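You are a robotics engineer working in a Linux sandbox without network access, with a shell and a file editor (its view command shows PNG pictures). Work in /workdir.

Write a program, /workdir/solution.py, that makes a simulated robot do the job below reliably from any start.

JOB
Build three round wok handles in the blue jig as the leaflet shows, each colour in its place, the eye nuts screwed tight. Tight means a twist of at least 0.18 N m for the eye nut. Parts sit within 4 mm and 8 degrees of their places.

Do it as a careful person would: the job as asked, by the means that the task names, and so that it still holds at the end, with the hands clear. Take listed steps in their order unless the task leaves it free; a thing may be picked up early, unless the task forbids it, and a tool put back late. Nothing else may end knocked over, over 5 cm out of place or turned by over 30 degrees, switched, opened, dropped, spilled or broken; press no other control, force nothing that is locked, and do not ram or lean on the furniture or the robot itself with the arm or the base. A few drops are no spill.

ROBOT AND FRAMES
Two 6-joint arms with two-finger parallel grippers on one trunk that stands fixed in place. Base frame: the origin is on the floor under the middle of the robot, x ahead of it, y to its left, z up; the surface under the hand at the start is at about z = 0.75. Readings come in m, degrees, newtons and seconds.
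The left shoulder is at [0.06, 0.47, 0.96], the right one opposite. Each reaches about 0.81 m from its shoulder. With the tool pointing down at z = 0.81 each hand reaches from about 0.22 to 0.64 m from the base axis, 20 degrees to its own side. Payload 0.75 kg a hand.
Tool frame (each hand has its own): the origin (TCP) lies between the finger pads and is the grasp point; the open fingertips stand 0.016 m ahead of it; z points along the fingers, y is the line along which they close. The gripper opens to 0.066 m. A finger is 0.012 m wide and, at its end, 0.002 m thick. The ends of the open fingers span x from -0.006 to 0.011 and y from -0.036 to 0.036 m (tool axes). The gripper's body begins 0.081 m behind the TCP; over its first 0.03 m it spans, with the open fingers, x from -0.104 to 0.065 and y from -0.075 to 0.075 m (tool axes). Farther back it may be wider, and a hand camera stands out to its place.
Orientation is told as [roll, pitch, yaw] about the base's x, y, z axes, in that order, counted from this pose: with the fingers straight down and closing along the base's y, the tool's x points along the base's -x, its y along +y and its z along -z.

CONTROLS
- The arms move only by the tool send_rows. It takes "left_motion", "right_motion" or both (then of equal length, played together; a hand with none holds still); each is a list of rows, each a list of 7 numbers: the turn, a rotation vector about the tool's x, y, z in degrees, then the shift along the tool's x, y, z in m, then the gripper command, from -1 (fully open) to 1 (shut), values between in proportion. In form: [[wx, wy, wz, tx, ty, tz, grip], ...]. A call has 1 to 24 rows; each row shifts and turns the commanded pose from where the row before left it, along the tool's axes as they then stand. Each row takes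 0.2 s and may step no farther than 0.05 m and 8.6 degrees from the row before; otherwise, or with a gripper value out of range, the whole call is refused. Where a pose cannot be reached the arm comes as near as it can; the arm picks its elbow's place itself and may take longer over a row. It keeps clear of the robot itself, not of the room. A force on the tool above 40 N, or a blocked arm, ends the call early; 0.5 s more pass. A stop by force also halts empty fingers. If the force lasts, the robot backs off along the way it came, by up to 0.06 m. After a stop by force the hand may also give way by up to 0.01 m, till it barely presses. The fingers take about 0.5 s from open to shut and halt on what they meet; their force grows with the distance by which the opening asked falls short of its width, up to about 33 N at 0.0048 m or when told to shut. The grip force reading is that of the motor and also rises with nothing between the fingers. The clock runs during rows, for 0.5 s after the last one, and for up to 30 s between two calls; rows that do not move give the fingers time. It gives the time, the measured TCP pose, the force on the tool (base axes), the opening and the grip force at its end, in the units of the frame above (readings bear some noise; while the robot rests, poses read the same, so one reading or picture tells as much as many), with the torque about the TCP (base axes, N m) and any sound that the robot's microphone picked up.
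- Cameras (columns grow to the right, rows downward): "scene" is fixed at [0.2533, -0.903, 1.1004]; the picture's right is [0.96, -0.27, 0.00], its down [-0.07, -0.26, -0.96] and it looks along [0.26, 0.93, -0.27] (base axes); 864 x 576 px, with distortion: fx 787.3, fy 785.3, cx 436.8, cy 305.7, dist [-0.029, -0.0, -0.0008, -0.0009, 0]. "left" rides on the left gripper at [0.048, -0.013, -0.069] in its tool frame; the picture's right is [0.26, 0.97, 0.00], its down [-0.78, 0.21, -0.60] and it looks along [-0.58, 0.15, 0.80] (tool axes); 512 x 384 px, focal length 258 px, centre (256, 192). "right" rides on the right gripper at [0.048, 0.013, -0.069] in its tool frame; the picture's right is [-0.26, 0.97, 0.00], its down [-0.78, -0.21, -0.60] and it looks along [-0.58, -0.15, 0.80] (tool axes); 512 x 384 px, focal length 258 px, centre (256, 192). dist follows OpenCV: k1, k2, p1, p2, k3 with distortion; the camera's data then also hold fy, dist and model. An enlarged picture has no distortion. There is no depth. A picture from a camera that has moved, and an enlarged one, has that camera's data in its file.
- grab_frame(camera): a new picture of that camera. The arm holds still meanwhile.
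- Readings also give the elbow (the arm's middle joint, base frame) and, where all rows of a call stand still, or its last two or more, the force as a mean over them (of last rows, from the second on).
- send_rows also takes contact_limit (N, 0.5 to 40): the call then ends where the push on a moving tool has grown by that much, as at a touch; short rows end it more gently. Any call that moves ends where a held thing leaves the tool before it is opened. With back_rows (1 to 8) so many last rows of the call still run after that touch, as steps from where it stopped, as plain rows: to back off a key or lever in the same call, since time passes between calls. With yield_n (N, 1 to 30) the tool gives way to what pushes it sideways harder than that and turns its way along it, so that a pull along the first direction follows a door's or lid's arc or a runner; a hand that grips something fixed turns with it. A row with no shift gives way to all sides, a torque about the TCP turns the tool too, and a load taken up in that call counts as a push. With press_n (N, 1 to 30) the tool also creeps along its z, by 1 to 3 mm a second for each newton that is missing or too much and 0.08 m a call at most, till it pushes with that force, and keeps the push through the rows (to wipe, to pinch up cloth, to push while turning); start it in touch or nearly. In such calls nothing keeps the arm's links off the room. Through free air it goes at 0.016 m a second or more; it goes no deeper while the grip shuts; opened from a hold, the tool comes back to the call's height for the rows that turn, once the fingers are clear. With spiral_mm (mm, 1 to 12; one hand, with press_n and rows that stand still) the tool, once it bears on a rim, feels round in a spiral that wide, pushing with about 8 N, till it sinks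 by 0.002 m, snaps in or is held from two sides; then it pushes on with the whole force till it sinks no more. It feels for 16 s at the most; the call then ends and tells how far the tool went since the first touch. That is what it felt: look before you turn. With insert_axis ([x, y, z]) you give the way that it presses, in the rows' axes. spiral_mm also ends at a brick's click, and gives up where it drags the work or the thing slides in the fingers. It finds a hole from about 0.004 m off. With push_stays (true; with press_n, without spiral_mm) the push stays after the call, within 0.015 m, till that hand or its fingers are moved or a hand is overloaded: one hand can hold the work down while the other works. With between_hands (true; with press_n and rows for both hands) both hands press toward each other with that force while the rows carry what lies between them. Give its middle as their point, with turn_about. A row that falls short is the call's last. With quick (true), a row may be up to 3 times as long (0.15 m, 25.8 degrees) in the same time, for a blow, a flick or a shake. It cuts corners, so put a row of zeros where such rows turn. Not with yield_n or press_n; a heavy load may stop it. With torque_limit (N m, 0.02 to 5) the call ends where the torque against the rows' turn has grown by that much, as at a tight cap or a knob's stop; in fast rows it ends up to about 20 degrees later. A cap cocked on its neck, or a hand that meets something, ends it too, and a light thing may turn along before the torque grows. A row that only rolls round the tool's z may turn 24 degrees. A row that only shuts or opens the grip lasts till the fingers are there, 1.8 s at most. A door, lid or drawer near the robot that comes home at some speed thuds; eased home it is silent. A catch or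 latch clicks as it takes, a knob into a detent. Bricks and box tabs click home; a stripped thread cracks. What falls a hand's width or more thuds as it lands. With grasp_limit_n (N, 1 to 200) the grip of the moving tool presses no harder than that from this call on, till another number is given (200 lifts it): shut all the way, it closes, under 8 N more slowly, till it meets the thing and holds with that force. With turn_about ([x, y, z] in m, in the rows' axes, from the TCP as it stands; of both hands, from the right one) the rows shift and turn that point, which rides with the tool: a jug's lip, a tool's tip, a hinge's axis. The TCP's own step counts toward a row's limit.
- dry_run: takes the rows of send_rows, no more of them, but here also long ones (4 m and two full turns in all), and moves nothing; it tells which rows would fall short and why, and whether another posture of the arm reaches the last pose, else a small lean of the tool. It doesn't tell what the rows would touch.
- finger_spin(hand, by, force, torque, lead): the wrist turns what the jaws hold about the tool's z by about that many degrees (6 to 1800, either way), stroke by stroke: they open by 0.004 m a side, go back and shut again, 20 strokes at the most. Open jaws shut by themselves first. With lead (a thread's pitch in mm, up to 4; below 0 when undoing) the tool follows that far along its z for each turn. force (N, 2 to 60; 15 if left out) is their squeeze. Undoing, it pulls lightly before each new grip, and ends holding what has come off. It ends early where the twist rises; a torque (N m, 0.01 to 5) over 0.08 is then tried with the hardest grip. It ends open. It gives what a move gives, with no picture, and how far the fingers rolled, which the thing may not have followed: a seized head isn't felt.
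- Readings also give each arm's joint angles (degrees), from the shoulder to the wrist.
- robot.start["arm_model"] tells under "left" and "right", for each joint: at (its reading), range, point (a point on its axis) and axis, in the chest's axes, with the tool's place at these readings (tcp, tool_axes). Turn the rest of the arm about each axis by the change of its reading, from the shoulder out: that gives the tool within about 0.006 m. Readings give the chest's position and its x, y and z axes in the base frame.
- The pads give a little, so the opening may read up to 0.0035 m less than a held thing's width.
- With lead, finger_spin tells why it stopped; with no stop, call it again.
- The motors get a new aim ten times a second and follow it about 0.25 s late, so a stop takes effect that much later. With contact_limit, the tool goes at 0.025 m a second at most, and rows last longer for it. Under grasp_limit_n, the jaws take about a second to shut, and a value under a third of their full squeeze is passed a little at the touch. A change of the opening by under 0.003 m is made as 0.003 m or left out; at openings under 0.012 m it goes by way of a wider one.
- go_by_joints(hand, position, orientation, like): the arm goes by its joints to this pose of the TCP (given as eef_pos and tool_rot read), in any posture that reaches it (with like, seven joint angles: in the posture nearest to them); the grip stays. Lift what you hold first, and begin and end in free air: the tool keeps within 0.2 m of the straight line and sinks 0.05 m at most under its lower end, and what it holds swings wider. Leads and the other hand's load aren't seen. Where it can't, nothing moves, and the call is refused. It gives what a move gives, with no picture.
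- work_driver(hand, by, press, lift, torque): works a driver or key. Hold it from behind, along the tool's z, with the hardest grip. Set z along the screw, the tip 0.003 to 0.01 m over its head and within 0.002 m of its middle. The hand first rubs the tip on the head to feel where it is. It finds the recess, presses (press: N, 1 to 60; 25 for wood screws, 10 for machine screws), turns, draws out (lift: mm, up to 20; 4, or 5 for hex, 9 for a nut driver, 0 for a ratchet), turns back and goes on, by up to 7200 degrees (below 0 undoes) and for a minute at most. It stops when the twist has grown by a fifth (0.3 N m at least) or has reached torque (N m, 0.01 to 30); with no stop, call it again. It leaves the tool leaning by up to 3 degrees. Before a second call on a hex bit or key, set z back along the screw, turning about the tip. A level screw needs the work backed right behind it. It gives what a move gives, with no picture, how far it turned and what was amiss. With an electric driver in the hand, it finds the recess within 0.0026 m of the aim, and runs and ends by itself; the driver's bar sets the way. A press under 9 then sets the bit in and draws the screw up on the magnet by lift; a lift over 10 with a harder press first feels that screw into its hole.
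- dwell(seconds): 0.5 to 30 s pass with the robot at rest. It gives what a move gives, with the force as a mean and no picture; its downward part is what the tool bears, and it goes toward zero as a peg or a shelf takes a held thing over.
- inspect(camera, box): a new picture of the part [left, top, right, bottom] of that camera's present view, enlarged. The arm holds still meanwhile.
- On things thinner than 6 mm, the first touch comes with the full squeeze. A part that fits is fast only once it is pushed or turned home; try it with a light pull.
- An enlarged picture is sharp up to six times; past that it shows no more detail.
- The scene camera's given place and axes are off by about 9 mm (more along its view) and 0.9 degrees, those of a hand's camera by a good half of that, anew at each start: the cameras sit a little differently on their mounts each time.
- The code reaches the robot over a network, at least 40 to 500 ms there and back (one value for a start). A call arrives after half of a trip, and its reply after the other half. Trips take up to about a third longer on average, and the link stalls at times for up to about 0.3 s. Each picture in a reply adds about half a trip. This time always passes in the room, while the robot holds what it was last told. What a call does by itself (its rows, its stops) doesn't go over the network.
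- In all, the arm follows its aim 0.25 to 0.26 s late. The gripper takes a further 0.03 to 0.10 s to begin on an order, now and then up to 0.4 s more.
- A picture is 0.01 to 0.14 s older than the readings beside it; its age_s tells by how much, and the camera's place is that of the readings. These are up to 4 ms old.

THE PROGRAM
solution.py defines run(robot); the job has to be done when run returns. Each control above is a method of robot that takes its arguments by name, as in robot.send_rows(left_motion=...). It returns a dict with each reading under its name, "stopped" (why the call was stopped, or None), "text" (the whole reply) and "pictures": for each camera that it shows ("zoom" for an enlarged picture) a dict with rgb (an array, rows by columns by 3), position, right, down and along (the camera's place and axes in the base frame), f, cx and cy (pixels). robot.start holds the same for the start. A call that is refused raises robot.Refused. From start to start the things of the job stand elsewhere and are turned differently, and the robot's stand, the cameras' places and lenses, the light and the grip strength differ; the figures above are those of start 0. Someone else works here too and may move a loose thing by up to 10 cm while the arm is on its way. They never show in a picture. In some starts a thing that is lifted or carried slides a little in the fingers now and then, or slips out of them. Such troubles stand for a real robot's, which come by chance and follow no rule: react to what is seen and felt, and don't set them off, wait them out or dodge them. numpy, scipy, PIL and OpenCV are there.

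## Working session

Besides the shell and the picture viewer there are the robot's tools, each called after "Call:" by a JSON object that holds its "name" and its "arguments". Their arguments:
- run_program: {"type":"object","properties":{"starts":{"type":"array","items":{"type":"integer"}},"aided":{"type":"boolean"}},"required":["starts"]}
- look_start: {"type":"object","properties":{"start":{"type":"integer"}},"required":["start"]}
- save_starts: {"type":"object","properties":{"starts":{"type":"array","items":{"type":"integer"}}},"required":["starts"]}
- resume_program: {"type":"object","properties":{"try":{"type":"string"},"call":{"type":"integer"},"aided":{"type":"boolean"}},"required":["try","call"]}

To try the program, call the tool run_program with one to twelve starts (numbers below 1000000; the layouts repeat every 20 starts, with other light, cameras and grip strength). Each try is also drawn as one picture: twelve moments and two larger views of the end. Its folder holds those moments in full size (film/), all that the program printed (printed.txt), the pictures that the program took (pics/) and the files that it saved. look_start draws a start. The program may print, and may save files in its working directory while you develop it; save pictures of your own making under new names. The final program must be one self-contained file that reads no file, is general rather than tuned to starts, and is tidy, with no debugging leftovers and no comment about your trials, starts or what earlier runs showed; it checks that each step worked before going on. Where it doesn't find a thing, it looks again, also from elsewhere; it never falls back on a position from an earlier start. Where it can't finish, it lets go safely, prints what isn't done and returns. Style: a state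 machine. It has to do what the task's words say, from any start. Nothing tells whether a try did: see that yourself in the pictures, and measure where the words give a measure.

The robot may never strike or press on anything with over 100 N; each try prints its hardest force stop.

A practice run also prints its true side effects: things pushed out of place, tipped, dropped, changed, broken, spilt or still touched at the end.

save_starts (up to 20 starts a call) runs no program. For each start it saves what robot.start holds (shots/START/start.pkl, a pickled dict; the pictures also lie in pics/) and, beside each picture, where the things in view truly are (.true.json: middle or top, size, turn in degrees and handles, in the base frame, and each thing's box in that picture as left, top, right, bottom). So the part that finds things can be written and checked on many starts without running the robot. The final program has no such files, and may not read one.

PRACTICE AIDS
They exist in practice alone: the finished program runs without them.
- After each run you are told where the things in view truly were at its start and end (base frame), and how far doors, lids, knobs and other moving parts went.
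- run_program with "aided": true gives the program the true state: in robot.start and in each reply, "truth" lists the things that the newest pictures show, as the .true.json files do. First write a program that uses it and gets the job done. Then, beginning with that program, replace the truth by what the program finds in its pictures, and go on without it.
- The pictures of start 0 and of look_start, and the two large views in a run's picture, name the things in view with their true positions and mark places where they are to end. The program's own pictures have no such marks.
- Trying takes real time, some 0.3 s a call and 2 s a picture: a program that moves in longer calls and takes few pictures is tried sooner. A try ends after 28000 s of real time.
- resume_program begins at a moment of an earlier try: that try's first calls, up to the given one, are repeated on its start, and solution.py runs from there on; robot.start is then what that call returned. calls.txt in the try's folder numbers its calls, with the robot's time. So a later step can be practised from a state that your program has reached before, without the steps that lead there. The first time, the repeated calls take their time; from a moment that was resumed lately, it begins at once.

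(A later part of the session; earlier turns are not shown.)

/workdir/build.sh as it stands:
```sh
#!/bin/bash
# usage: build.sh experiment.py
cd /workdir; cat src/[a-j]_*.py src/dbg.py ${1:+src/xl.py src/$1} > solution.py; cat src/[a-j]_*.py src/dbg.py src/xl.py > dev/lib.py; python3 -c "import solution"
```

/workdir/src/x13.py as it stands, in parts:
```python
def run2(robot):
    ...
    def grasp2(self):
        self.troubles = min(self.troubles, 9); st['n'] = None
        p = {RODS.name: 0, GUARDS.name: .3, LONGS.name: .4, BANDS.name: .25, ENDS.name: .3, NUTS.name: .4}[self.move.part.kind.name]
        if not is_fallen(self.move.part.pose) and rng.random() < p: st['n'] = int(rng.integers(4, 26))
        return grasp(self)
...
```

View /workdir/v/a.png

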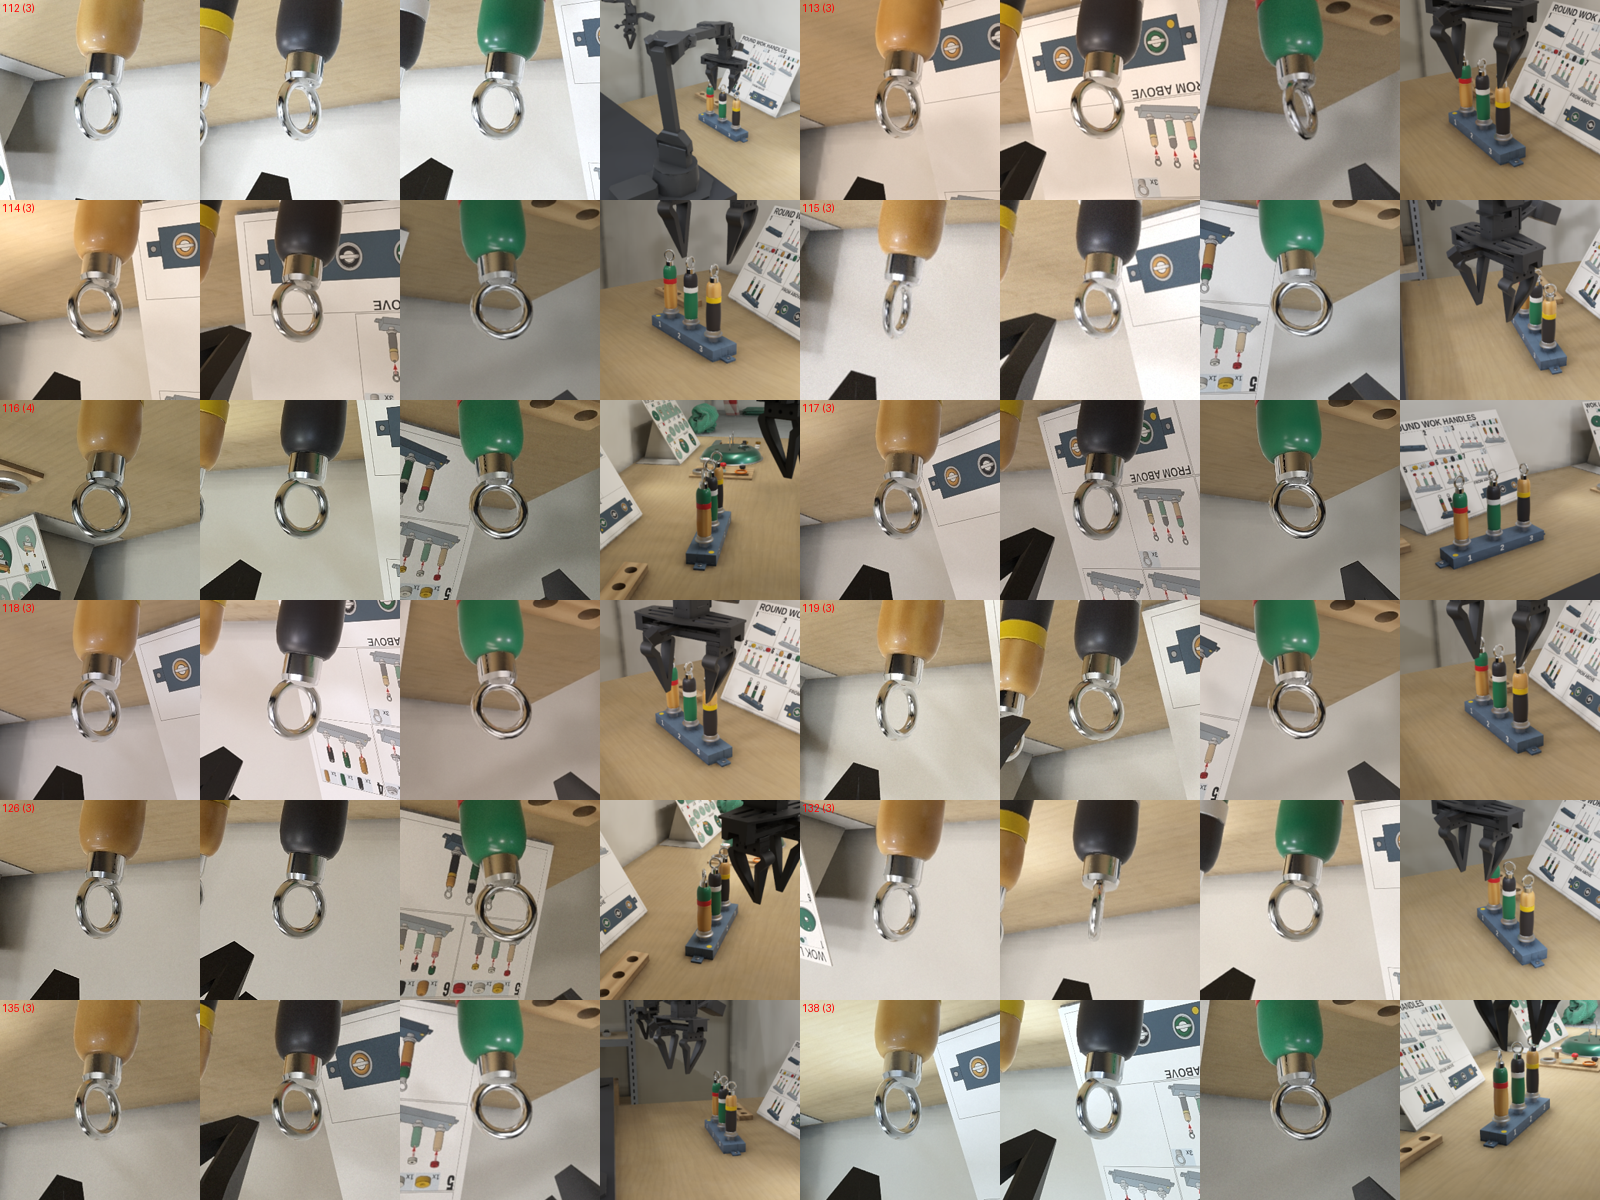

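```bash
cd /workdir && sed -i 's/RODS.name: 0,/RODS.name: .12,/' src/x13.py && ./build.sh x13.py && cat dev/drops.py
```

```text
from off import *
import re
for d in sorted(glob.glob(f'/workdir/runs/{sys.argv[1]}*')):
    L=open(d+'/out.txt').read().split('\n'); print(d[-7:])
    for i,l in enumerate(L):
        if 'DROP' in l:
            j=next((k for k in range(i+1,len(L)) if ' truth ' in L[k]),None)
            f=[m.split('found')[1].split('[')[1].replace(']','') for m in L[i:j] if 'found' in m] if j else ''
            t=L[j].split('truth')[1] if j else ''
            print(' ',l.replace('DROP','').replace('steel ','').replace('chrome ','')[:38].split(' row')[0], l[l.rindex('['):][:19], '|', re.sub(r'[\[\]()]','',t),'|',re.sub(' +',' ',f[0]) if f else 'NOT FOUND')
```

Call:
{"name": "run_program", "arguments": {"starts": [140,141,143,145,147,149,150,151,153,154], "aided": true}}

```text
start 140: the program ran to its end; ended at 1943 s after 777 calls; force stops 0; side effects: none; picture: runs/037_start140/film.png
truly, at the start (base frame, m): socket rod middle [0.623, 0.285, 0.834], turned -90.0 degrees; flame guard middle [0.521, 0.33, 0.756], turned -104.0 degrees; beech long grip middle [0.597, -0.258, 0.781], turned -105.0 degrees; red grip band middle [0.467, 0.146, 0.756], turned -98.0 degrees; green grip end middle [0.48, -0.403, 0.765], turned -107.0 degrees; socket rod middle [0.623, 0.225, 0.834], turned -90.0 degrees; flame guard middle [0.399, 0.179, 0.756], turned -61.0 degrees; green long grip middle [0.564, -0.418, 0.781], turned -58.0 degrees; white grip band middle [0.445, 0.338, 0.756], turned -80.0 degrees; black grip end middle [0.437, -0.272, 0.765], turned -103.0 degrees; socket rod middle [0.623, 0.165, 0.834], turned -90.0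 degrees; flame guard middle [0.53, 0.192, 0.756], turned -102.0 degrees; black long grip middle [0.657, -0.11, 0.781], turned -70.0 degrees; yellow grip band middle [0.467, 0.201, 0.756], turned -92.0 degrees; beech grip end middle [0.626, -0.196, 0.765], turned -127.0 degrees; eye nut middle [0.369, -0.112, 0.77], turned -124.0 degrees
truly, at the end (base frame, m): socket rod middle [0.498, -0.115, 0.836], turned -90.0 degrees; flame guard middle [0.497, -0.116, 0.797], turned 171.0 degrees; beech long grip middle [0.498, 0.055, 0.834], turned -100.0 degrees; red grip band middle [0.498, 0.055, 0.871], turned -103.0 degrees; green grip end middle [0.498, 0.055, 0.892], turned -127.0 degrees; socket rod middle [0.498, -0.03, 0.836], turned -90.0 degrees; flame guard middle [0.498, 0.055, 0.797], turned -109.0 degrees; green long grip middle [0.498, -0.03, 0.834], turned 0.0 degrees; white grip band middle [0.498, -0.03, 0.871], turned -50.0 degrees; black grip end middle [0.498, -0.03, 0.892], turned -116.0 degrees; socket rod middle [0.498, 0.055, 0.836], turned -90.0 degrees; flame guard middle [0.498, -0.03, 0.797], turned -167.0 degrees; black long grip middle [0.498, -0.116, 0.834], turned -63.0 degrees; yellow grip band middle [0.498, -0.115, 0.871], turned -143.0 degrees; beech grip end middle [0.498, -0.116, 0.892], turned -114.0 degrees; eye nut middle [0.431, -0.063, 0.756], turned 167.0 degrees
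The steel socket rod is at place 2.
The steel socket rod is at place 3.
The steel socket rod is at place 2.
The steel socket rod is at place 1.
The steel flame guard is at place 3.
Trouble: the steel flame guard is not in the fingers
The steel flame guard is at place 2.
Trouble: the steel flame guard is not in the fingers
The steel flame guard is at place 1.
The black long grip is at place 3.
Trouble: the green long grip is not in the fingers
The green long grip is at place 2.
Trouble: the beech long grip is not in the fingers
The beech long grip is at place 1.
The yellow grip band is at place 3.
The white grip band is at place 2.
The red grip band is at place 1.
The beech grip end is at place 3.
The black grip end is at place 2.
The green grip end is at place 1.
Trouble: the chrome eye nut is not in the fingers
Trouble: the chrome eye nut is not on its rod
Trouble: the chrome eye nut is out of both hands' reach
Trouble: the chrome eye nut is out of both hands' reach
Trouble: the chrome eye nut is out of both hands' reach
Trouble: the chrome eye nut is out of both hands' reach
Trouble: the chrome eye nut is out of both hands' reach
Trouble: the chrome eye nut is out of both hands' reach
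Trouble: the chrome eye nut is out of both hands' reach
Not done: eye nut at place 1, eye nut at place 2, eye nut at place 3.

start 141: the program ran to its end; ended at 1829 s after 719 calls; force stops 0; side effects: none; picture: runs/037_start141/film.png
truly, at the start (base frame, m): socket rod middle [0.623, 0.285, 0.834], turned -90.0 degrees; flame guard middle [0.523, 0.326, 0.756], turned -93.0 degrees; beech long grip middle [0.652, -0.3, 0.781], turned -79.0 degrees; red grip band middle [0.368, 0.03, 0.756], turned -89.0 degrees; green grip end middle [0.603, -0.221, 0.765], turned -62.0 degrees; socket rod middle [0.623, 0.225, 0.834], turned -90.0 degrees; flame guard middle [0.538, 0.223, 0.756], turned -104.0 degrees; green long grip middle [0.506, -0.414, 0.781], turned -99.0 degrees; white grip band middle [0.343, 0.312, 0.756], turned -94.0 degrees; black grip end middle [0.495, -0.314, 0.765], turned -102.0 degrees; socket rod middle [0.623, 0.165, 0.834], turned -90.0 degrees; flame guard middle [0.583, 0.039, 0.756], turned -62.0 degrees; black long grip middle [0.616, -0.147, 0.781], turned -89.0 degrees; yellow grip band middle [0.391, 0.19, 0.756], turned -104.0 degrees; beech grip end middle [0.541, -0.215, 0.765], turned -85.0 degrees; eye nut middle [0.413, -0.214, 0.77], turned -77.0 degrees
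truly, at the end (base frame, m): socket rod middle [0.498, -0.115, 0.836], turned -90.0 degrees; flame guard middle [0.498, 0.056, 0.797], turned -90.0 degrees; beech long grip middle [0.498, 0.055, 0.834], turned 145.0 degrees; red grip band middle [0.498, 0.056, 0.871], turned -79.0 degrees; green grip end middle [0.315, 0.0, 0.765], turned -10.0 degrees; socket rod middle [0.498, -0.03, 0.836], turned -90.0 degrees; flame guard middle [0.498, -0.03, 0.797], turned -112.0 degrees; green long grip middle [0.498, -0.03, 0.834], turned -27.0 degrees; white grip band middle [0.498, -0.031, 0.871], turned -173.0 degrees; black grip end middle [0.495, -0.314, 0.765], turned -102.0 degrees; socket rod middle [0.498, 0.055, 0.836], turned -90.0 degrees; flame guard middle [0.498, -0.116, 0.797], turned -123.0 degrees; black long grip middle [0.498, -0.115, 0.834], turned -66.0 degrees; yellow grip band middle [0.498, -0.115, 0.871], turned -133.0 degrees; beech grip end middle [0.542, -0.202, 0.765], turned -64.0 degrees; eye nut middle [0.413, -0.214, 0.77], turned -77.0 degrees
Trouble: the steel socket rod is not in the fingers
The steel socket rod is at place 2.
The steel socket rod is at place 3.
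The steel socket rod is at place 2.
The steel socket rod is at place 1.
Trouble: the steel flame guard is not where it was
The steel flame guard is at place 3.
Trouble: the steel flame guard is not in the fingers
The steel flame guard is at place 2.
The steel flame guard is at place 1.
The black long grip is at place 3.
Trouble: the green long grip has slid in the fingers
The green long grip is at place 2.
Trouble: the beech long grip is not in the fingers
The beech long grip is at place 1.
The yellow grip band is at place 3.
The white grip band is at place 2.
The red grip band is at place 1.
Trouble: the beech grip end is not in the fingers
Trouble: the beech grip end is out of both hands' reach
Trouble: the beech grip end is out of both hands' reach
Trouble: the beech grip end is out of both hands' reach
Trouble: the beech grip end is out of both hands' reach
Trouble: the beech grip end is out of both hands' reach
Trouble: the beech grip end is out of both hands' reach
Trouble: the beech grip end is out of both hands' reach
Not done: grip end at place 1, grip end at place 2, grip end at place 3, eye nut at place 1, eye nut at place 2, eye nut at place 3.

start 143: the program ran to its end; ended at 4213 s after 1809 calls; force stops 0; side effects: none; picture: runs/037_start143/film.png
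truly, at the start (base frame, m): socket rod middle [0.623, 0.285, 0.834], turned -90.0 degrees; flame guard middle [0.539, 0.294, 0.756], turned -74.0 degrees; beech long grip middle [0.625, -0.273, 0.781], turned -105.0 degrees; red grip band middle [0.337, 0.033, 0.756], turned -119.0 degrees; green grip end middle [0.628, -0.345, 0.765], turned -87.0 degrees; socket rod middle [0.623, 0.225, 0.834], turned -90.0 degrees; flame guard middle [0.534, 0.218, 0.756], turned -93.0 degrees; green long grip middle [0.546, -0.412, 0.781], turned -87.0 degrees; white grip band middle [0.332, 0.273, 0.756], turned -89.0 degrees; black grip end middle [0.557, -0.332, 0.765], turned -85.0 degrees; socket rod middle [0.623, 0.165, 0.834], turned -90.0 degrees; flame guard middle [0.424, 0.089, 0.756], turned -79.0 degrees; black long grip middle [0.593, -0.154, 0.781], turned -112.0 degrees; yellow grip band middle [0.463, 0.193, 0.756], turned -85.0 degrees; beech grip end middle [0.405, -0.252, 0.765], turned -112.0 degrees; eye nut middle [0.326, -0.196, 0.77], turned -68.0 degrees
truly, at the end (base frame, m): socket rod middle [0.498, -0.115, 0.836], turned -93.0 degrees; flame guard middle [0.498, 0.055, 0.797], turned -74.0 degrees; beech long grip middle [0.498, 0.055, 0.834], turned -77.0 degrees; red grip band middle [0.498, 0.055, 0.871], turned -138.0 degrees; green grip end middle [0.498, 0.055, 0.892], turned -54.0 degrees; socket rod middle [0.498, -0.03, 0.836], turned -94.0 degrees; flame guard middle [0.498, -0.03, 0.797], turned -171.0 degrees; green long grip middle [0.499, -0.03, 0.834], turned -120.0 degrees; white grip band middle [0.498, -0.03, 0.871], turned 178.0 degrees; black grip end middle [0.498, -0.03, 0.892], turned -102.0 degrees; socket rod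 middle [0.498, 0.055, 0.836], turned -94.0 degrees; flame guard middle [0.498, -0.115, 0.797], turned -127.0 degrees; black long grip middle [0.498, -0.115, 0.834], turned -127.0 degrees; yellow grip band middle [0.498, -0.115, 0.871], turned -132.0 degrees; beech grip end middle [0.498, -0.115, 0.892], turned -112.0 degrees; eye nut middle [0.498, -0.03, 0.927], turned 18.0 degrees
The steel socket rod is at place 2.
The steel socket rod is at place 3.
The steel socket rod is at place 2.
The steel socket rod is at place 1.
Trouble: the steel flame guard is not where it was
The steel flame guard is at place 3.
Trouble: the steel flame guard is not in the fingers
The steel flame guard is at place 2.
Trouble: the steel flame guard is not in the fingers
The steel flame guard is at place 1.
The black long grip is at place 3.
Trouble: the green long grip is not in the fingers
The green long grip is at place 2.
The beech long grip is at place 1.
Trouble: the yellow grip band is not in the fingers
The yellow grip band is at place 3.
The white grip band is at place 2.
The red grip band is at place 1.
The beech grip end is at place 3.
Trouble: the black grip end is not in the fingers
The black grip end is at place 2.
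The green grip end is at place 1.
Trouble: the chrome eye nut is not in the fingers
The chrome eye nut at place 3 is tight.
Trouble: the chrome eye nut is not in the fingers
Trouble: the chrome eye nut is not in the fingers
Trouble: the chrome eye nut is not on its rod
Trouble: the chrome eye nut is not in the fingers
Trouble: the chrome eye nut is not in the fingers
Trouble: the chrome eye nut is not in the fingers
Trouble: the chrome eye nut is not in the fingers
Trouble: the chrome eye nut is not in the fingers
Trouble: the chrome eye nut is not in the fingers
Trouble: the chrome eye nut is not in the fingers
Trouble: the chrome eye nut is not in the fingers
Trouble: the chrome eye nut is not in the fingers
The chrome eye nut at place 2 is tight.
Trouble: the chrome eye nut is not in the fingers
The chrome eye nut at place 1 is tight.
The three handles are built.

start 145: the program ran to its end; ended at 1247 s after 528 calls; force stops 0; side effects: none; picture: runs/037_start145/film.png
truly, at the start (base frame, m): socket rod middle [0.623, 0.285, 0.834], turned -90.0 degrees; flame guard middle [0.406, 0.245, 0.756], turned -115.0 degrees; beech long grip middle [0.587, -0.261, 0.781], turned -121.0 degrees; red grip band middle [0.368, 0.021, 0.756], turned -95.0 degrees; green grip end middle [0.516, -0.371, 0.765], turned -55.0 degrees; socket rod middle [0.623, 0.225, 0.834], turned -90.0 degrees; flame guard middle [0.543, 0.241, 0.756], turned -117.0 degrees; green long grip middle [0.709, -0.321, 0.781], turned -64.0 degrees; white grip band middle [0.45, 0.338, 0.756], turned -72.0 degrees; black grip end middle [0.456, -0.31, 0.765], turned -67.0 degrees; socket rod middle [0.623, 0.165, 0.834], turned -90.0 degrees; flame guard middle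 [0.401, 0.141, 0.756], turned -89.0 degrees; black long grip middle [0.642, -0.201, 0.781], turned -124.0 degrees; yellow grip band middle [0.544, 0.159, 0.756], turned -125.0 degrees; beech grip end middle [0.489, -0.236, 0.765], turned -98.0 degrees; eye nut middle [0.378, -0.152, 0.77], turned -124.0 degrees
truly, at the end (base frame, m): socket rod middle [0.498, -0.115, 0.836], turned -90.0 degrees; flame guard middle [0.498, 0.054, 0.797], turned -107.0 degrees; beech long grip middle [0.587, -0.261, 0.781], turned -121.0 degrees; red grip band middle [0.368, 0.021, 0.756], turned -95.0 degrees; green grip end middle [0.516, -0.371, 0.765], turned -55.0 degrees; socket rod middle [0.498, -0.03, 0.836], turned -91.0 degrees; flame guard middle [0.498, -0.03, 0.797], turned -63.0 degrees; green long grip middle [0.685, -0.389, 0.765], turned -152.0 degrees; white grip band middle [0.45, 0.338, 0.756], turned -72.0 degrees; black grip end middle [0.456, -0.31, 0.765], turned -67.0 degrees; socket rod middle [0.498, 0.055, 0.836], turned -90.0 degrees; flame guard middle [0.498, -0.115, 0.797], turned -122.0 degrees; black long grip middle [0.497, -0.115, 0.834], turned -109.0 degrees; beech grip end middle [0.489, -0.236, 0.765], turned -98.0 degrees; eye nut middle [0.378, -0.152, 0.77], turned -124.0 degrees; eye nut middle [0.367, -0.289, 0.77], turned -96.0 degrees
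The steel socket rod is at place 2.
The steel socket rod is at place 3.
Trouble: the steel socket rod is not in the fingers
Trouble: the right arm is stopped on its way
The steel socket rod is at place 2.
The steel socket rod is at place 1.
The steel flame guard is at place 3.
Trouble: the steel flame guard is not in the fingers
Trouble: the steel flame guard is not in the fingers
Trouble: the steel flame guard is not in the fingers
The steel flame guard is at place 2.
The steel flame guard is at place 1.
Trouble: the black long grip is not in the fingers
The black long grip is at place 3.
Trouble: the green long grip has slid in the fingers
Trouble: the green long grip is not in the fingers
Trouble: the green long grip is out of both hands' reach
Trouble: the green long grip is out of both hands' reach
Trouble: the green long grip is out of both hands' reach
Trouble: the green long grip is out of both hands' reach
Trouble: the green long grip is out of both hands' reach
Not done: long grip at place 1, long grip at place 2, grip band at place 1, grip band at place 2, grip band at place 3, grip end at place 1, grip end at place 2, grip end at place 3, eye nut at place 1, eye nut at place 2, eye nut at place 3.

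start 147: the program ran to its end; ended at 2435 s after 1098 calls; force stops 2, the hardest at 40 N; side effects: none; picture: runs/037_start147/film.png
truly, at the start (base frame, m): socket rod middle [0.623, 0.285, 0.834], turned -90.0 degrees; flame guard middle [0.544, 0.333, 0.756], turned -101.0 degrees; beech long grip middle [0.589, -0.215, 0.781], turned -95.0 degrees; red grip band middle [0.435, 0.099, 0.756], turned -116.0 degrees; green grip end middle [0.416, -0.293, 0.765], turned -90.0 degrees; socket rod middle [0.623, 0.225, 0.834], turned -90.0 degrees; flame guard middle [0.552, 0.262, 0.756], turned -79.0 degrees; green long grip middle [0.713, -0.359, 0.781], turned -65.0 degrees; white grip band middle [0.399, 0.2, 0.756], turned -80.0 degrees; black grip end middle [0.537, -0.273, 0.765], turned -101.0 degrees; socket rod middle [0.623, 0.165, 0.834], turned -90.0 degrees; flame guard middle [0.562, 0.182, 0.756], turned -88.0 degrees; black long grip middle [0.586, -0.136, 0.781], turned -73.0 degrees; yellow grip band middle [0.578, 0.111, 0.756], turned -55.0 degrees; beech grip end middle [0.537, -0.213, 0.765], turned -102.0 degrees; eye nut middle [0.459, -0.216, 0.77], turned -60.0 degrees
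truly, at the end (base frame, m): socket rod middle [0.498, -0.115, 0.836], turned -94.0 degrees; flame guard middle [0.498, -0.115, 0.797], turned 150.0 degrees; beech long grip middle [0.498, 0.055, 0.834], turned -68.0 degrees; red grip band middle [0.498, 0.055, 0.871], turned -156.0 degrees; green grip end middle [0.498, 0.055, 0.892], turned -157.0 degrees; socket rod middle [0.498, -0.03, 0.836], turned -94.0 degrees; flame guard middle [0.498, 0.055, 0.797], turned -140.0 degrees; green long grip middle [0.498, -0.03, 0.834], turned -25.0 degrees; white grip band middle [0.498, -0.03, 0.871], turned -70.0 degrees; black grip end middle [0.498, -0.03, 0.892], turned -106.0 degrees; socket rod middle [0.498, 0.055, 0.836], turned -93.0 degrees; flame guard middle [0.498, -0.03, 0.797], turned -75.0 degrees; black long grip middle [0.498, -0.116, 0.834], turned -78.0 degrees; yellow grip band middle [0.498, -0.116, 0.871], turned 169.0 degrees; beech grip end middle [0.498, -0.116, 0.892], turned -168.0 degrees; eye nut middle [0.498, 0.055, 0.927], turned -70.0 degrees
The steel socket rod is at place 2.
The steel socket rod is at place 3.
The steel socket rod is at place 2.
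The steel socket rod is at place 1.
Trouble: the steel flame guard is not in the fingers
The steel flame guard is at place 3.
The steel flame guard is at place 2.
The steel flame guard is at place 1.
The black long grip is at place 3.
The green long grip is at place 2.
Trouble: the beech long grip is not in the fingers
The beech long grip is at place 1.
The yellow grip band is at place 3.
The white grip band is at place 2.
The red grip band is at place 1.
The beech grip end is at place 3.
Trouble: the black grip end is not in the fingers
The black grip end is at place 2.
The green grip end is at place 1.
The chrome eye nut at place 3 is tight.
Trouble: the chrome eye nut is not in the fingers
The chrome eye nut at place 2 is tight.
The chrome eye nut at place 1 is tight.
The three handles are built.

start 149: the program ran to its end; ended at 3426 s after 1433 calls; force stops 0; side effects: none; picture: runs/037_start149/film.png
truly, at the start (base frame, m): socket rod middle [0.623, 0.285, 0.834], turned -90.0 degrees; flame guard middle [0.554, 0.32, 0.756], turned -87.0 degrees; beech long grip middle [0.633, -0.299, 0.781], turned -114.0 degrees; red grip band middle [0.373, 0.049, 0.756], turned -119.0 degrees; green grip end middle [0.539, -0.402, 0.765], turned -102.0 degrees; socket rod middle [0.623, 0.225, 0.834], turned -90.0 degrees; flame guard middle [0.551, 0.232, 0.756], turned -86.0 degrees; green long grip middle [0.667, -0.362, 0.781], turned -104.0 degrees; white grip band middle [0.412, 0.248, 0.756], turned -98.0 degrees; black grip end middle [0.563, -0.32, 0.765], turned -119.0 degrees; socket rod middle [0.623, 0.165, 0.834], turned -90.0 degrees; flame guard middle [0.614, 0.086, 0.756], turned -69.0 degrees; black long grip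 middle [0.61, -0.112, 0.781], turned -99.0 degrees; yellow grip band middle [0.438, 0.169, 0.756], turned -75.0 degrees; beech grip end middle [0.561, -0.194, 0.765], turned -62.0 degrees; eye nut middle [0.448, -0.224, 0.77], turned -98.0 degrees
truly, at the end (base frame, m): socket rod middle [0.498, -0.115, 0.836], turned -94.0 degrees; flame guard middle [0.498, -0.115, 0.797], turned 133.0 degrees; beech long grip middle [0.499, 0.055, 0.834], turned -63.0 degrees; red grip band middle [0.499, 0.055, 0.871], turned -124.0 degrees; green grip end middle [0.498, 0.055, 0.892], turned -29.0 degrees; socket rod middle [0.498, -0.03, 0.836], turned -93.0 degrees; flame guard middle [0.498, -0.03, 0.797], turned -158.0 degrees; green long grip middle [0.498, -0.03, 0.834], turned -86.0 degrees; white grip band middle [0.498, -0.03, 0.871], turned -162.0 degrees; black grip end middle [0.498, -0.03, 0.892], turned -79.0 degrees; socket rod middle [0.498, 0.055, 0.836], turned -93.0 degrees; flame guard middle [0.498, 0.055, 0.797], turned -89.0 degrees; black long grip middle [0.498, -0.115, 0.834], turned -119.0 degrees; yellow grip band middle [0.498, -0.115, 0.871], turned -148.0 degrees; beech grip end middle [0.498, -0.115, 0.892], turned -32.0 degrees; eye nut middle [0.498, -0.03, 0.927], turned 8.0 degrees
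The steel socket rod is at place 2.
The steel socket rod is at place 3.
The steel socket rod is at place 2.
The steel socket rod is at place 1.
Trouble: the steel flame guard is not in the fingers
Trouble: the steel flame guard is not in the fingers
Trouble: the steel flame guard is not in the fingers
Trouble: the steel flame guard is not in the fingers
The steel flame guard is at place 3.
The steel flame guard is at place 2.
The steel flame guard is at place 1.
The black long grip is at place 3.
The green long grip is at place 2.
The beech long grip is at place 1.
The yellow grip band is at place 3.
Trouble: the white grip band is not in the fingers
The white grip band is at place 2.
The red grip band is at place 1.
The beech grip end is at place 3.
The black grip end is at place 2.
Trouble: the green grip end is not in the fingers
The green grip end is at place 1.
The chrome eye nut at place 3 is tight.
Trouble: the chrome eye nut is not in the fingers
Trouble: the chrome eye nut is not in the fingers
The chrome eye nut at place 2 is tight.
Trouble: the chrome eye nut is not in the fingers
Trouble: the chrome eye nut is not in the fingers
Trouble: the chrome eye nut is not where it was
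The chrome eye nut at place 1 is tight.
The three handles are built.

start 150: the program ran to its end; ended at 2515 s after 1153 calls; force stops 0; side effects: none; picture: runs/037_start150/film.png
truly, at the start (base frame, m): socket rod middle [0.623, 0.285, 0.834], turned -90.0 degrees; flame guard middle [0.405, 0.267, 0.756], turned -60.0 degrees; beech long grip middle [0.606, -0.339, 0.781], turned -81.0 degrees; red grip band middle [0.42, 0.15, 0.756], turned -106.0 degrees; green grip end middle [0.467, -0.367, 0.765], turned -93.0 degrees; socket rod middle [0.623, 0.225, 0.834], turned -90.0 degrees; flame guard middle [0.549, 0.238, 0.756], turned -109.0 degrees; green long grip middle [0.686, -0.278, 0.781], turned -84.0 degrees; white grip band middle [0.471, 0.274, 0.756], turned -89.0 degrees; black grip end middle [0.472, -0.212, 0.765], turned -69.0 degrees; socket rod middle [0.623, 0.165, 0.834], turned -90.0 degrees; flame guard middle [0.604, 0.075, 0.756], turned -97.0 degrees; black long grip middle [0.606, -0.209, 0.781], turned -68.0 degrees; yellow grip band middle [0.494, 0.173, 0.756], turned -109.0 degrees; beech grip end middle [0.589, -0.081, 0.765], turned -97.0 degrees; eye nut middle [0.372, -0.145, 0.77], turned -117.0 degrees
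truly, at the end (base frame, m): socket rod middle [0.498, -0.115, 0.836], turned -94.0 degrees; flame guard middle [0.498, -0.031, 0.797], turned -60.0 degrees; beech long grip middle [0.497, 0.055, 0.834], turned 91.0 degrees; red grip band middle [0.497, 0.055, 0.871], turned -119.0 degrees; green grip end middle [0.498, 0.055, 0.892], turned -129.0 degrees; socket rod middle [0.498, -0.03, 0.836], turned -93.0 degrees; flame guard middle [0.498, -0.115, 0.797], turned 160.0 degrees; green long grip middle [0.498, -0.03, 0.834], turned -55.0 degrees; white grip band middle [0.498, -0.03, 0.871], turned -101.0 degrees; black grip end middle [0.498, -0.03, 0.892], turned -107.0 degrees; socket rod middle [0.498, 0.055, 0.836], turned -93.0 degrees; flame guard middle [0.498, 0.055, 0.797], turned -137.0 degrees; black long grip middle [0.498, -0.116, 0.834], turned -73.0 degrees; yellow grip band middle [0.498, -0.116, 0.871], turned -177.0 degrees; beech grip end middle [0.498, -0.115, 0.892], turned -87.0 degrees; eye nut middle [0.498, -0.115, 0.927], turned -170.0 degrees
Trouble: the steel flame guard is not in the fingers
Trouble: the beech grip end is not in the fingers
The steel socket rod is at place 2.
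The steel socket rod is at place 3.
The steel socket rod is at place 2.
The steel socket rod is at place 1.
The steel flame guard is at place 3.
The steel flame guard is at place 2.
Trouble: the steel flame guard is not in the fingers
The steel flame guard is at place 1.
Trouble: the black long grip is not in the fingers
Trouble: the black long grip is not in the fingers
The black long grip is at place 3.
Trouble: the green long grip has slid in the fingers
The green long grip is at place 2.
Trouble: the beech long grip is not in the fingers
Trouble: the beech long grip is not in the fingers
The beech long grip is at place 1.
The yellow grip band is at place 3.
The white grip band is at place 2.
The red grip band is at place 1.
Trouble: the beech grip end is not in the fingers
The beech grip end is at place 3.
The black grip end is at place 2.
The green grip end is at place 1.
The chrome eye nut at place 3 is tight.
The chrome eye nut at place 2 is tight.
The chrome eye nut at place 1 is tight.
The three handles are built.

start 151: the program ran to its end; ended at 1138 s after 445 calls; force stops 0; side effects: none; picture: runs/037_start151/film.png
truly, at the start (base frame, m): socket rod middle [0.623, 0.285, 0.834], turned -90.0 degrees; flame guard middle [0.524, 0.281, 0.756], turned -100.0 degrees; beech long grip middle [0.666, -0.244, 0.781], turned -54.0 degrees; red grip band middle [0.446, 0.142, 0.756], turned -105.0 degrees; green grip end middle [0.474, -0.376, 0.765], turned -73.0 degrees; socket rod middle [0.623, 0.225, 0.834], turned -90.0 degrees; flame guard middle [0.527, 0.216, 0.756], turned -94.0 degrees; green long grip middle [0.721, -0.305, 0.781], turned -86.0 degrees; white grip band middle [0.368, 0.317, 0.756], turned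 -59.0 degrees; black grip end middle [0.457, -0.268, 0.765], turned -59.0 degrees; socket rod middle [0.623, 0.165, 0.834], turned -90.0 degrees; flame guard middle [0.527, 0.146, 0.756], turned -108.0 degrees; black long grip middle [0.579, -0.135, 0.781], turned -88.0 degrees; yellow grip band middle [0.392, 0.173, 0.756], turned -72.0 degrees; beech grip end middle [0.517, -0.22, 0.765], turned -115.0 degrees; eye nut middle [0.414, -0.097, 0.77], turned -81.0 degrees
truly, at the end (base frame, m): socket rod middle [0.498, -0.115, 0.836], turned -90.0 degrees; flame guard middle [0.498, -0.115, 0.797], turned -172.0 degrees; beech long grip middle [0.666, -0.244, 0.781], turned -54.0 degrees; red grip band middle [0.446, 0.142, 0.756], turned -105.0 degrees; green grip end middle [0.474, -0.376, 0.765], turned -73.0 degrees; socket rod middle [0.498, -0.03, 0.836], turned -90.0 degrees; flame guard middle [0.498, -0.029, 0.797], turned -69.0 degrees; green long grip middle [0.721, -0.305, 0.781], turned -86.0 degrees; white grip band middle [0.368, 0.317, 0.756], turned -59.0 degrees; black grip end middle [0.457, -0.268, 0.765], turned -59.0 degrees; socket rod middle [0.498, 0.055, 0.836], turned -90.0 degrees; flame guard middle [0.434, 0.12, 0.764], turned -98.0 degrees; black long grip middle [0.579, -0.135, 0.781], turned -88.0 degrees; yellow grip band middle [0.392, 0.173, 0.756], turned -72.0 degrees; beech grip end middle [0.517, -0.22, 0.765], turned -115.0 degrees; eye nut middle [0.414, -0.097, 0.77], turned -81.0 degrees
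Trouble: the black long grip is not in the fingers
The steel socket rod is at place 2.
The steel socket rod is at place 3.
The steel socket rod is at place 2.
The steel socket rod is at place 1.
The steel flame guard is at place 3.
The steel flame guard is at place 2.
Trouble: the steel flame guard is not in the fingers
Not in sight: steel flame guard
Not in sight: steel flame guard, red grip band
Not done: flame guard at place 1, long grip at place 1, long grip at place 2, long grip at place 3, grip band at place 1, grip band at place 2, grip band at place 3, grip end at place 1, grip end at place 2, grip end at place 3, eye nut at place 1, eye nut at place 2, eye nut at place 3.

start 153: the program ran to its end; ended at 2330 s after 941 calls; force stops 4, the hardest at 40 N; side effects: none; picture: runs/037_start153/film.png
truly, at the start (base frame, m): socket rod middle [0.623, 0.285, 0.834], turned -90.0 degrees; flame guard middle [0.515, 0.336, 0.756], turned -80.0 degrees; beech long grip middle [0.592, -0.264, 0.781], turned -70.0 degrees; red grip band middle [0.356, 0.119, 0.756], turned -90.0 degrees; green grip end middle [0.593, -0.361, 0.765], turned -81.0 degrees; socket rod middle [0.623, 0.225, 0.834], turned -90.0 degrees; flame guard middle [0.532, 0.23, 0.756], turned -75.0 degrees; green long grip middle [0.691, -0.333, 0.781], turned -116.0 degrees; white grip band middle [0.385, 0.177, 0.756], turned -104.0 degrees; black grip end middle [0.611, -0.206, 0.765], turned -56.0 degrees; socket rod middle [0.623, 0.165, 0.834], turned -90.0 degrees; flame guard middle [0.584, 0.099, 0.756], turned -90.0 degrees; black long grip middle [0.58, -0.129, 0.781], turned -92.0 degrees; yellow grip band middle [0.456, 0.164, 0.756], turned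 -60.0 degrees; beech grip end middle [0.53, -0.247, 0.765], turned -70.0 degrees; eye nut middle [0.408, -0.21, 0.77], turned -59.0 degrees
truly, at the end (base frame, m): socket rod middle [0.498, -0.115, 0.836], turned -91.0 degrees; flame guard middle [0.499, 0.055, 0.797], turned 37.0 degrees; beech long grip middle [0.551, -0.032, 0.779], turned -90.0 degrees; red grip band middle [0.356, 0.115, 0.756], turned -91.0 degrees; green grip end middle [0.593, -0.361, 0.765], turned -81.0 degrees; socket rod middle [0.498, -0.03, 0.836], turned -90.0 degrees; flame guard middle [0.498, -0.115, 0.797], turned -151.0 degrees; green long grip middle [0.497, -0.03, 0.834], turned -67.0 degrees; white grip band middle [0.385, 0.177, 0.756], turned -104.0 degrees; black grip end middle [0.611, -0.206, 0.765], turned -56.0 degrees; socket rod middle [0.498, 0.055, 0.836], turned -90.0 degrees; flame guard middle [0.497, -0.03, 0.797], turned -90.0 degrees; black long grip middle [0.497, -0.115, 0.834], turned -86.0 degrees; yellow grip band middle [0.456, 0.164, 0.756], turned -60.0 degrees; beech grip end middle [0.53, -0.247, 0.765], turned -70.0 degrees; eye nut middle [0.408, -0.21, 0.77], turned -59.0 degrees
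The steel socket rod is at place 2.
The steel socket rod is at place 3.
The steel socket rod is at place 2.
The steel socket rod is at place 1.
The steel flame guard is at place 3.
Trouble: the steel flame guard is not in the fingers
Trouble: the steel flame guard is not in the fingers
The steel flame guard is at place 2.
The steel flame guard is at place 1.
Trouble: the black long grip is not in the fingers
Trouble: the black long grip is not in the fingers
Trouble: the black long grip is not in the fingers
The black long grip is at place 3.
The green long grip is at place 2.
Trouble: the beech long grip is not in the fingers
Trouble: the beech long grip is not in the fingers
Not in sight: beech long grip
Trouble: the beech long grip is not where it was
Not in sight: beech long grip
Trouble: the beech long grip is not where it was
Not in sight: beech long grip
Trouble: the beech long grip is not in the fingers
Not in sight: beech long grip
Not in sight: beech long grip
Not done: long grip at place 1, grip band at place 1, grip band at place 2, grip band at place 3, grip end at place 1, grip end at place 2, grip end at place 3, eye nut at place 1, eye nut at place 2, eye nut at place 3.

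start 154: the program ran to its end; ended at 1684 s after 682 calls; force stops 0; side effects: none; picture: runs/037_start154/film.png
truly, at the start (base frame, m): socket rod middle [0.623, 0.285, 0.834], turned -90.0 degrees; flame guard middle [0.545, 0.312, 0.756], turned -69.0 degrees; beech long grip middle [0.597, -0.273, 0.781], turned -86.0 degrees; red grip band middle [0.409, 0.102, 0.756], turned -78.0 degrees; green grip end middle [0.555, -0.384, 0.765], turned -76.0 degrees; socket rod middle [0.623, 0.225, 0.834], turned -90.0 degrees; flame guard middle [0.575, 0.09, 0.756], turned -98.0 degrees; green long grip middle [0.669, -0.332, 0.781], turned -92.0 degrees; white grip band middle [0.46, 0.288, 0.756], turned -66.0 degrees; black grip end middle [0.498, -0.279, 0.765], turned -113.0 degrees; socket rod middle [0.623, 0.165, 0.834], turned -90.0 degrees; flame guard middle [0.551, 0.157, 0.756], turned -61.0 degrees; black long grip middle [0.59, -0.155, 0.781], turned -76.0 degrees; yellow grip band middle [0.471, 0.171, 0.756], turned -125.0 degrees; beech grip end middle [0.618, -0.214, 0.765], turned -98.0 degrees; eye nut middle [0.43, -0.172, 0.77], turned -85.0 degrees
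truly, at the end (base frame, m): socket rod middle [0.498, -0.115, 0.836], turned -90.0 degrees; flame guard middle [0.498, 0.055, 0.797], turned -109.0 degrees; beech long grip middle [0.499, 0.055, 0.834], turned -82.0 degrees; red grip band middle [0.455, -0.162, 0.766], turned -134.0 degrees; green grip end middle [0.555, -0.384, 0.765], turned -76.0 degrees; socket rod middle [0.498, -0.03, 0.836], turned -90.0 degrees; flame guard middle [0.498, -0.115, 0.797], turned 152.0 degrees; green long grip middle [0.497, -0.03, 0.834], turned -74.0 degrees; white grip band middle [0.498, -0.03, 0.871], turned -46.0 degrees; black grip end middle [0.498, -0.279, 0.765], turned -113.0 degrees; socket rod middle [0.498, 0.055, 0.836], turned -90.0 degrees; flame guard middle [0.497, -0.03, 0.797], turned -79.0 degrees; black long grip middle [0.498, -0.115, 0.834], turned -83.0 degrees; yellow grip band middle [0.498, -0.115, 0.871], turned 5.0 degrees; beech grip end middle [0.618, -0.214, 0.765], turned -98.0 degrees; eye nut middle [0.429, -0.172, 0.77], turned -81.0 degrees
The steel socket rod is at place 2.
The steel socket rod is at place 3.
The steel socket rod is at place 2.
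The steel socket rod is at place 1.
The steel flame guard is at place 3.
The steel flame guard is at place 2.
Trouble: the steel flame guard is not in the fingers
Trouble: the steel flame guard is not in the fingers
The steel flame guard is at place 1.
The black long grip is at place 3.
The green long grip is at place 2.
The beech long grip is at place 1.
Trouble: the yellow grip band is not in the fingers
Trouble: the yellow grip band is not in the fingers
The yellow grip band is at place 3.
The white grip band is at place 2.
Trouble: the red grip band is not in the fingers
Trouble: the red grip band is not on its seat
Not in sight: red grip band
Not in sight: red grip band
Not done: grip band at place 1, grip end at place 1, grip end at place 2, grip end at place 3, eye nut at place 1, eye nut at place 2, eye nut at place 3.
```

```bash
cd /workdir && ls && cat final.sh && wc -l src/*.py && python3 dev/drops.py 037 2>&1 | tail -30
```

```text
build.sh
dev
final.sh
final_v1.py.txt
final_v2.py.txt
last.sh
mont.py
pics
runs
shots
solution.py
src
src_bak1
src_bak2
src_bak3
src_bak4
src_bak5
src_bak6
src_bak7
src_bak8
start0
v
#!/bin/bash
cd /workdir; cat src/[a-j]_*.py | grep -vE '^\s*(say|note)\(' > solution.py; python3 -c "import solution"; grep -nE '\b(say|note|tr)\(' solution.py | grep -v 'self.note\|def note'; wc solution.py
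   111 src/a_geo.py
   170 src/b_shapes.py
   173 src/c_view.py
   218 src/d_arm.py
    43 src/dbg.py
    95 src/e_calib.py
   188 src/f_room.py
   163 src/g_find.py
   322 src/h_bench.py
   525 src/i_job.py
    46 src/x1.py
     7 src/x10.py
    14 src/x11.py
     9 src/x12.py
    20 src/x13.py
     6 src/x14.py
     2 src/x15.py
    32 src/x2.py
    19 src/x3.py
    24 src/x4.py
    16 src/x5.py
     5 src/x6.py
    16 src/x7.py
    16 src/x8.py
     2 src/x9.py
    58 src/xl.py
  2300 total
  [677]  green grip end [ 0.54 -0.4   0.77] |  0.542, -0.4, 0.765, -103.0, 0, 0.75, 0.78 | NOT FOUND
  [882]  eye nut [ 0.45 -0.23  0.82] |  0.409, -0.197, 0.756, -23.0, 103, 0.741, 0.771 |  411.36 -198.67 756.46 FALLEN -26 0.53
  [1107]  eye nut [ 0.42 -0.36  0.82] |  0.498, -0.03, 0.927, 8.0, 0, 0.907, 0.947 |  451.3 -354.74 756.46 FALLEN 104 0.56
  [1166]  eye nut [0.31 0.09 0.82] |  0.498, -0.03, 0.927, 8.0, 0, 0.907, 0.947 | NOT FOUND
tart150
  [84]  flame guard [0.59 0.07 0.8 ] |  0.473, 0.137, 0.756, -111.0, 0, 0.75, 0.762 | 470.33 134.62 756. -0 0.67
  [108]  beech grip end [ 0.58 -0.09  0.77] |  0.588, -0.082, 0.765, -97.0, 0, 0.75, 0.78 | 582.28 -85.59 765. 0 0.63
  [349]  flame guard [0.47 0.14 0.81] |  0.457, 0.132, 0.756, -91.0, 0, 0.75, 0.762 | 453.79 129.75 756. 0 0.64
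  [396]  black long grip [ 0.6  -0.22  0.82] |  0.606, -0.212, 0.781, -69.0, 0, 0.75, 0.812 |  598.48 -215.44 780. 0 0.58
  [421]  black long grip [ 0.6  -0.22  0.79] |  0.603, -0.213, 0.781, -69.0, 0, 0.75, 0.812 |  595.76 -216.38 780. 0 0.57
  [464]  green long grip [ 0.68 -0.28  0.79] |  0.504, -0.276, 0.765, -133.0, 90, 0.745, 0.785 |  496.46 -278.76 765.7 FALLEN -133 0.68
  [508]  beech long grip [ 0.6  -0.34  0.83] |  0.504, -0.276, 0.765, -133.0, 90, 0.745, 0.785 |  496.46 -278.76 765.7 FALLEN -133 0.68
  [550]  beech long grip [0.31 0.1  0.79] |  0.308, 0.098, 0.781, 74.0, 0, 0.75, 0.812 | 304.83 96.86 780. -0 0.66
  [690]  beech grip end [ 0.31 -0.07  0.81] |  0.417, -0.179, 0.765, -36.0, 0, 0.75, 0.78 |  411.31 -180.21 765. 0 0.57
tart151
  [89]  black long grip [ 0.58 -0.13  0.83] |  0.579, -0.135, 0.781, -88.0, 0, 0.75, 0.812 |  583.2 -129.36 780. -0 0.74
  [354]  flame guard [0.52 0.15 0.81] |  0.434, 0.12, 0.764, -98.0, 26, 0.747, 0.78 | NOT FOUND
tart153
  [283]  flame guard [0.52 0.33 0.81] |  0.421, 0.079, 0.756, -47.0, 180, 0.75, 0.762 | 424.75 72.1 756. FALLEN 90 0.77
  [413]  black long grip [ 0.33 -0.14  0.79] |  0.332, -0.14, 0.781, -74.0, 0, 0.75, 0.812 |  332.09 -144.53 780. 0 0.68
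  [438]  black long grip [ 0.33 -0.15  0.83] |  0.331, -0.141, 0.781, -74.0, 0, 0.75, 0.812 |  330.7 -146.02 780. 0 0.70
  [464]  black long grip [ 0.32 -0.15  0.83] |  0.368, -0.156, 0.781, -79.0, 0, 0.75, 0.812 |  368.13 -160.83 780. 0 0.71
  [544]  beech long grip [ 0.58 -0.27  0.83] |  0.565, -0.177, 0.781, -53.0, 0, 0.75, 0.812 |  563.55 -186.66 780. -0 0.58
  [566]  beech long grip [ 0.56 -0.19  0.83] |  0.497, -0.03, 0.834, -67.0, 0, 0.803, 0.865 | NOT FOUND
tart154
  [316]  flame guard [0.55 0.31 0.77] |  0.544, 0.313, 0.756, -68.0, 0, 0.75, 0.762 | 546.93 313.45 756. 0 0.70
  [342]  flame guard [0.54 0.31 0.81] |  0.544, 0.313, 0.756, -68.0, 0, 0.75, 0.762 | 546.11 312.69 756. 0 0.69
  [477]  yellow grip band [ 0.31 -0.    0.81] |  0.31, -0.001, 0.756, -153.0, 0, 0.75, 0.762 | 311.48 -0.74 756. 0 0.69
  [509]  yellow grip band [ 0.31 -0.01  0.8 ] |  0.388, -0.103, 0.756, 16.0, 0, 0.75, 0.762 |  388.92 -103.75 756. -0 0.61
  [583]  red grip band [0.41 0.1  0.81] |  0.498, -0.03, 0.871, -46.0, 0, 0.865, 0.877 | NOT FOUND
```

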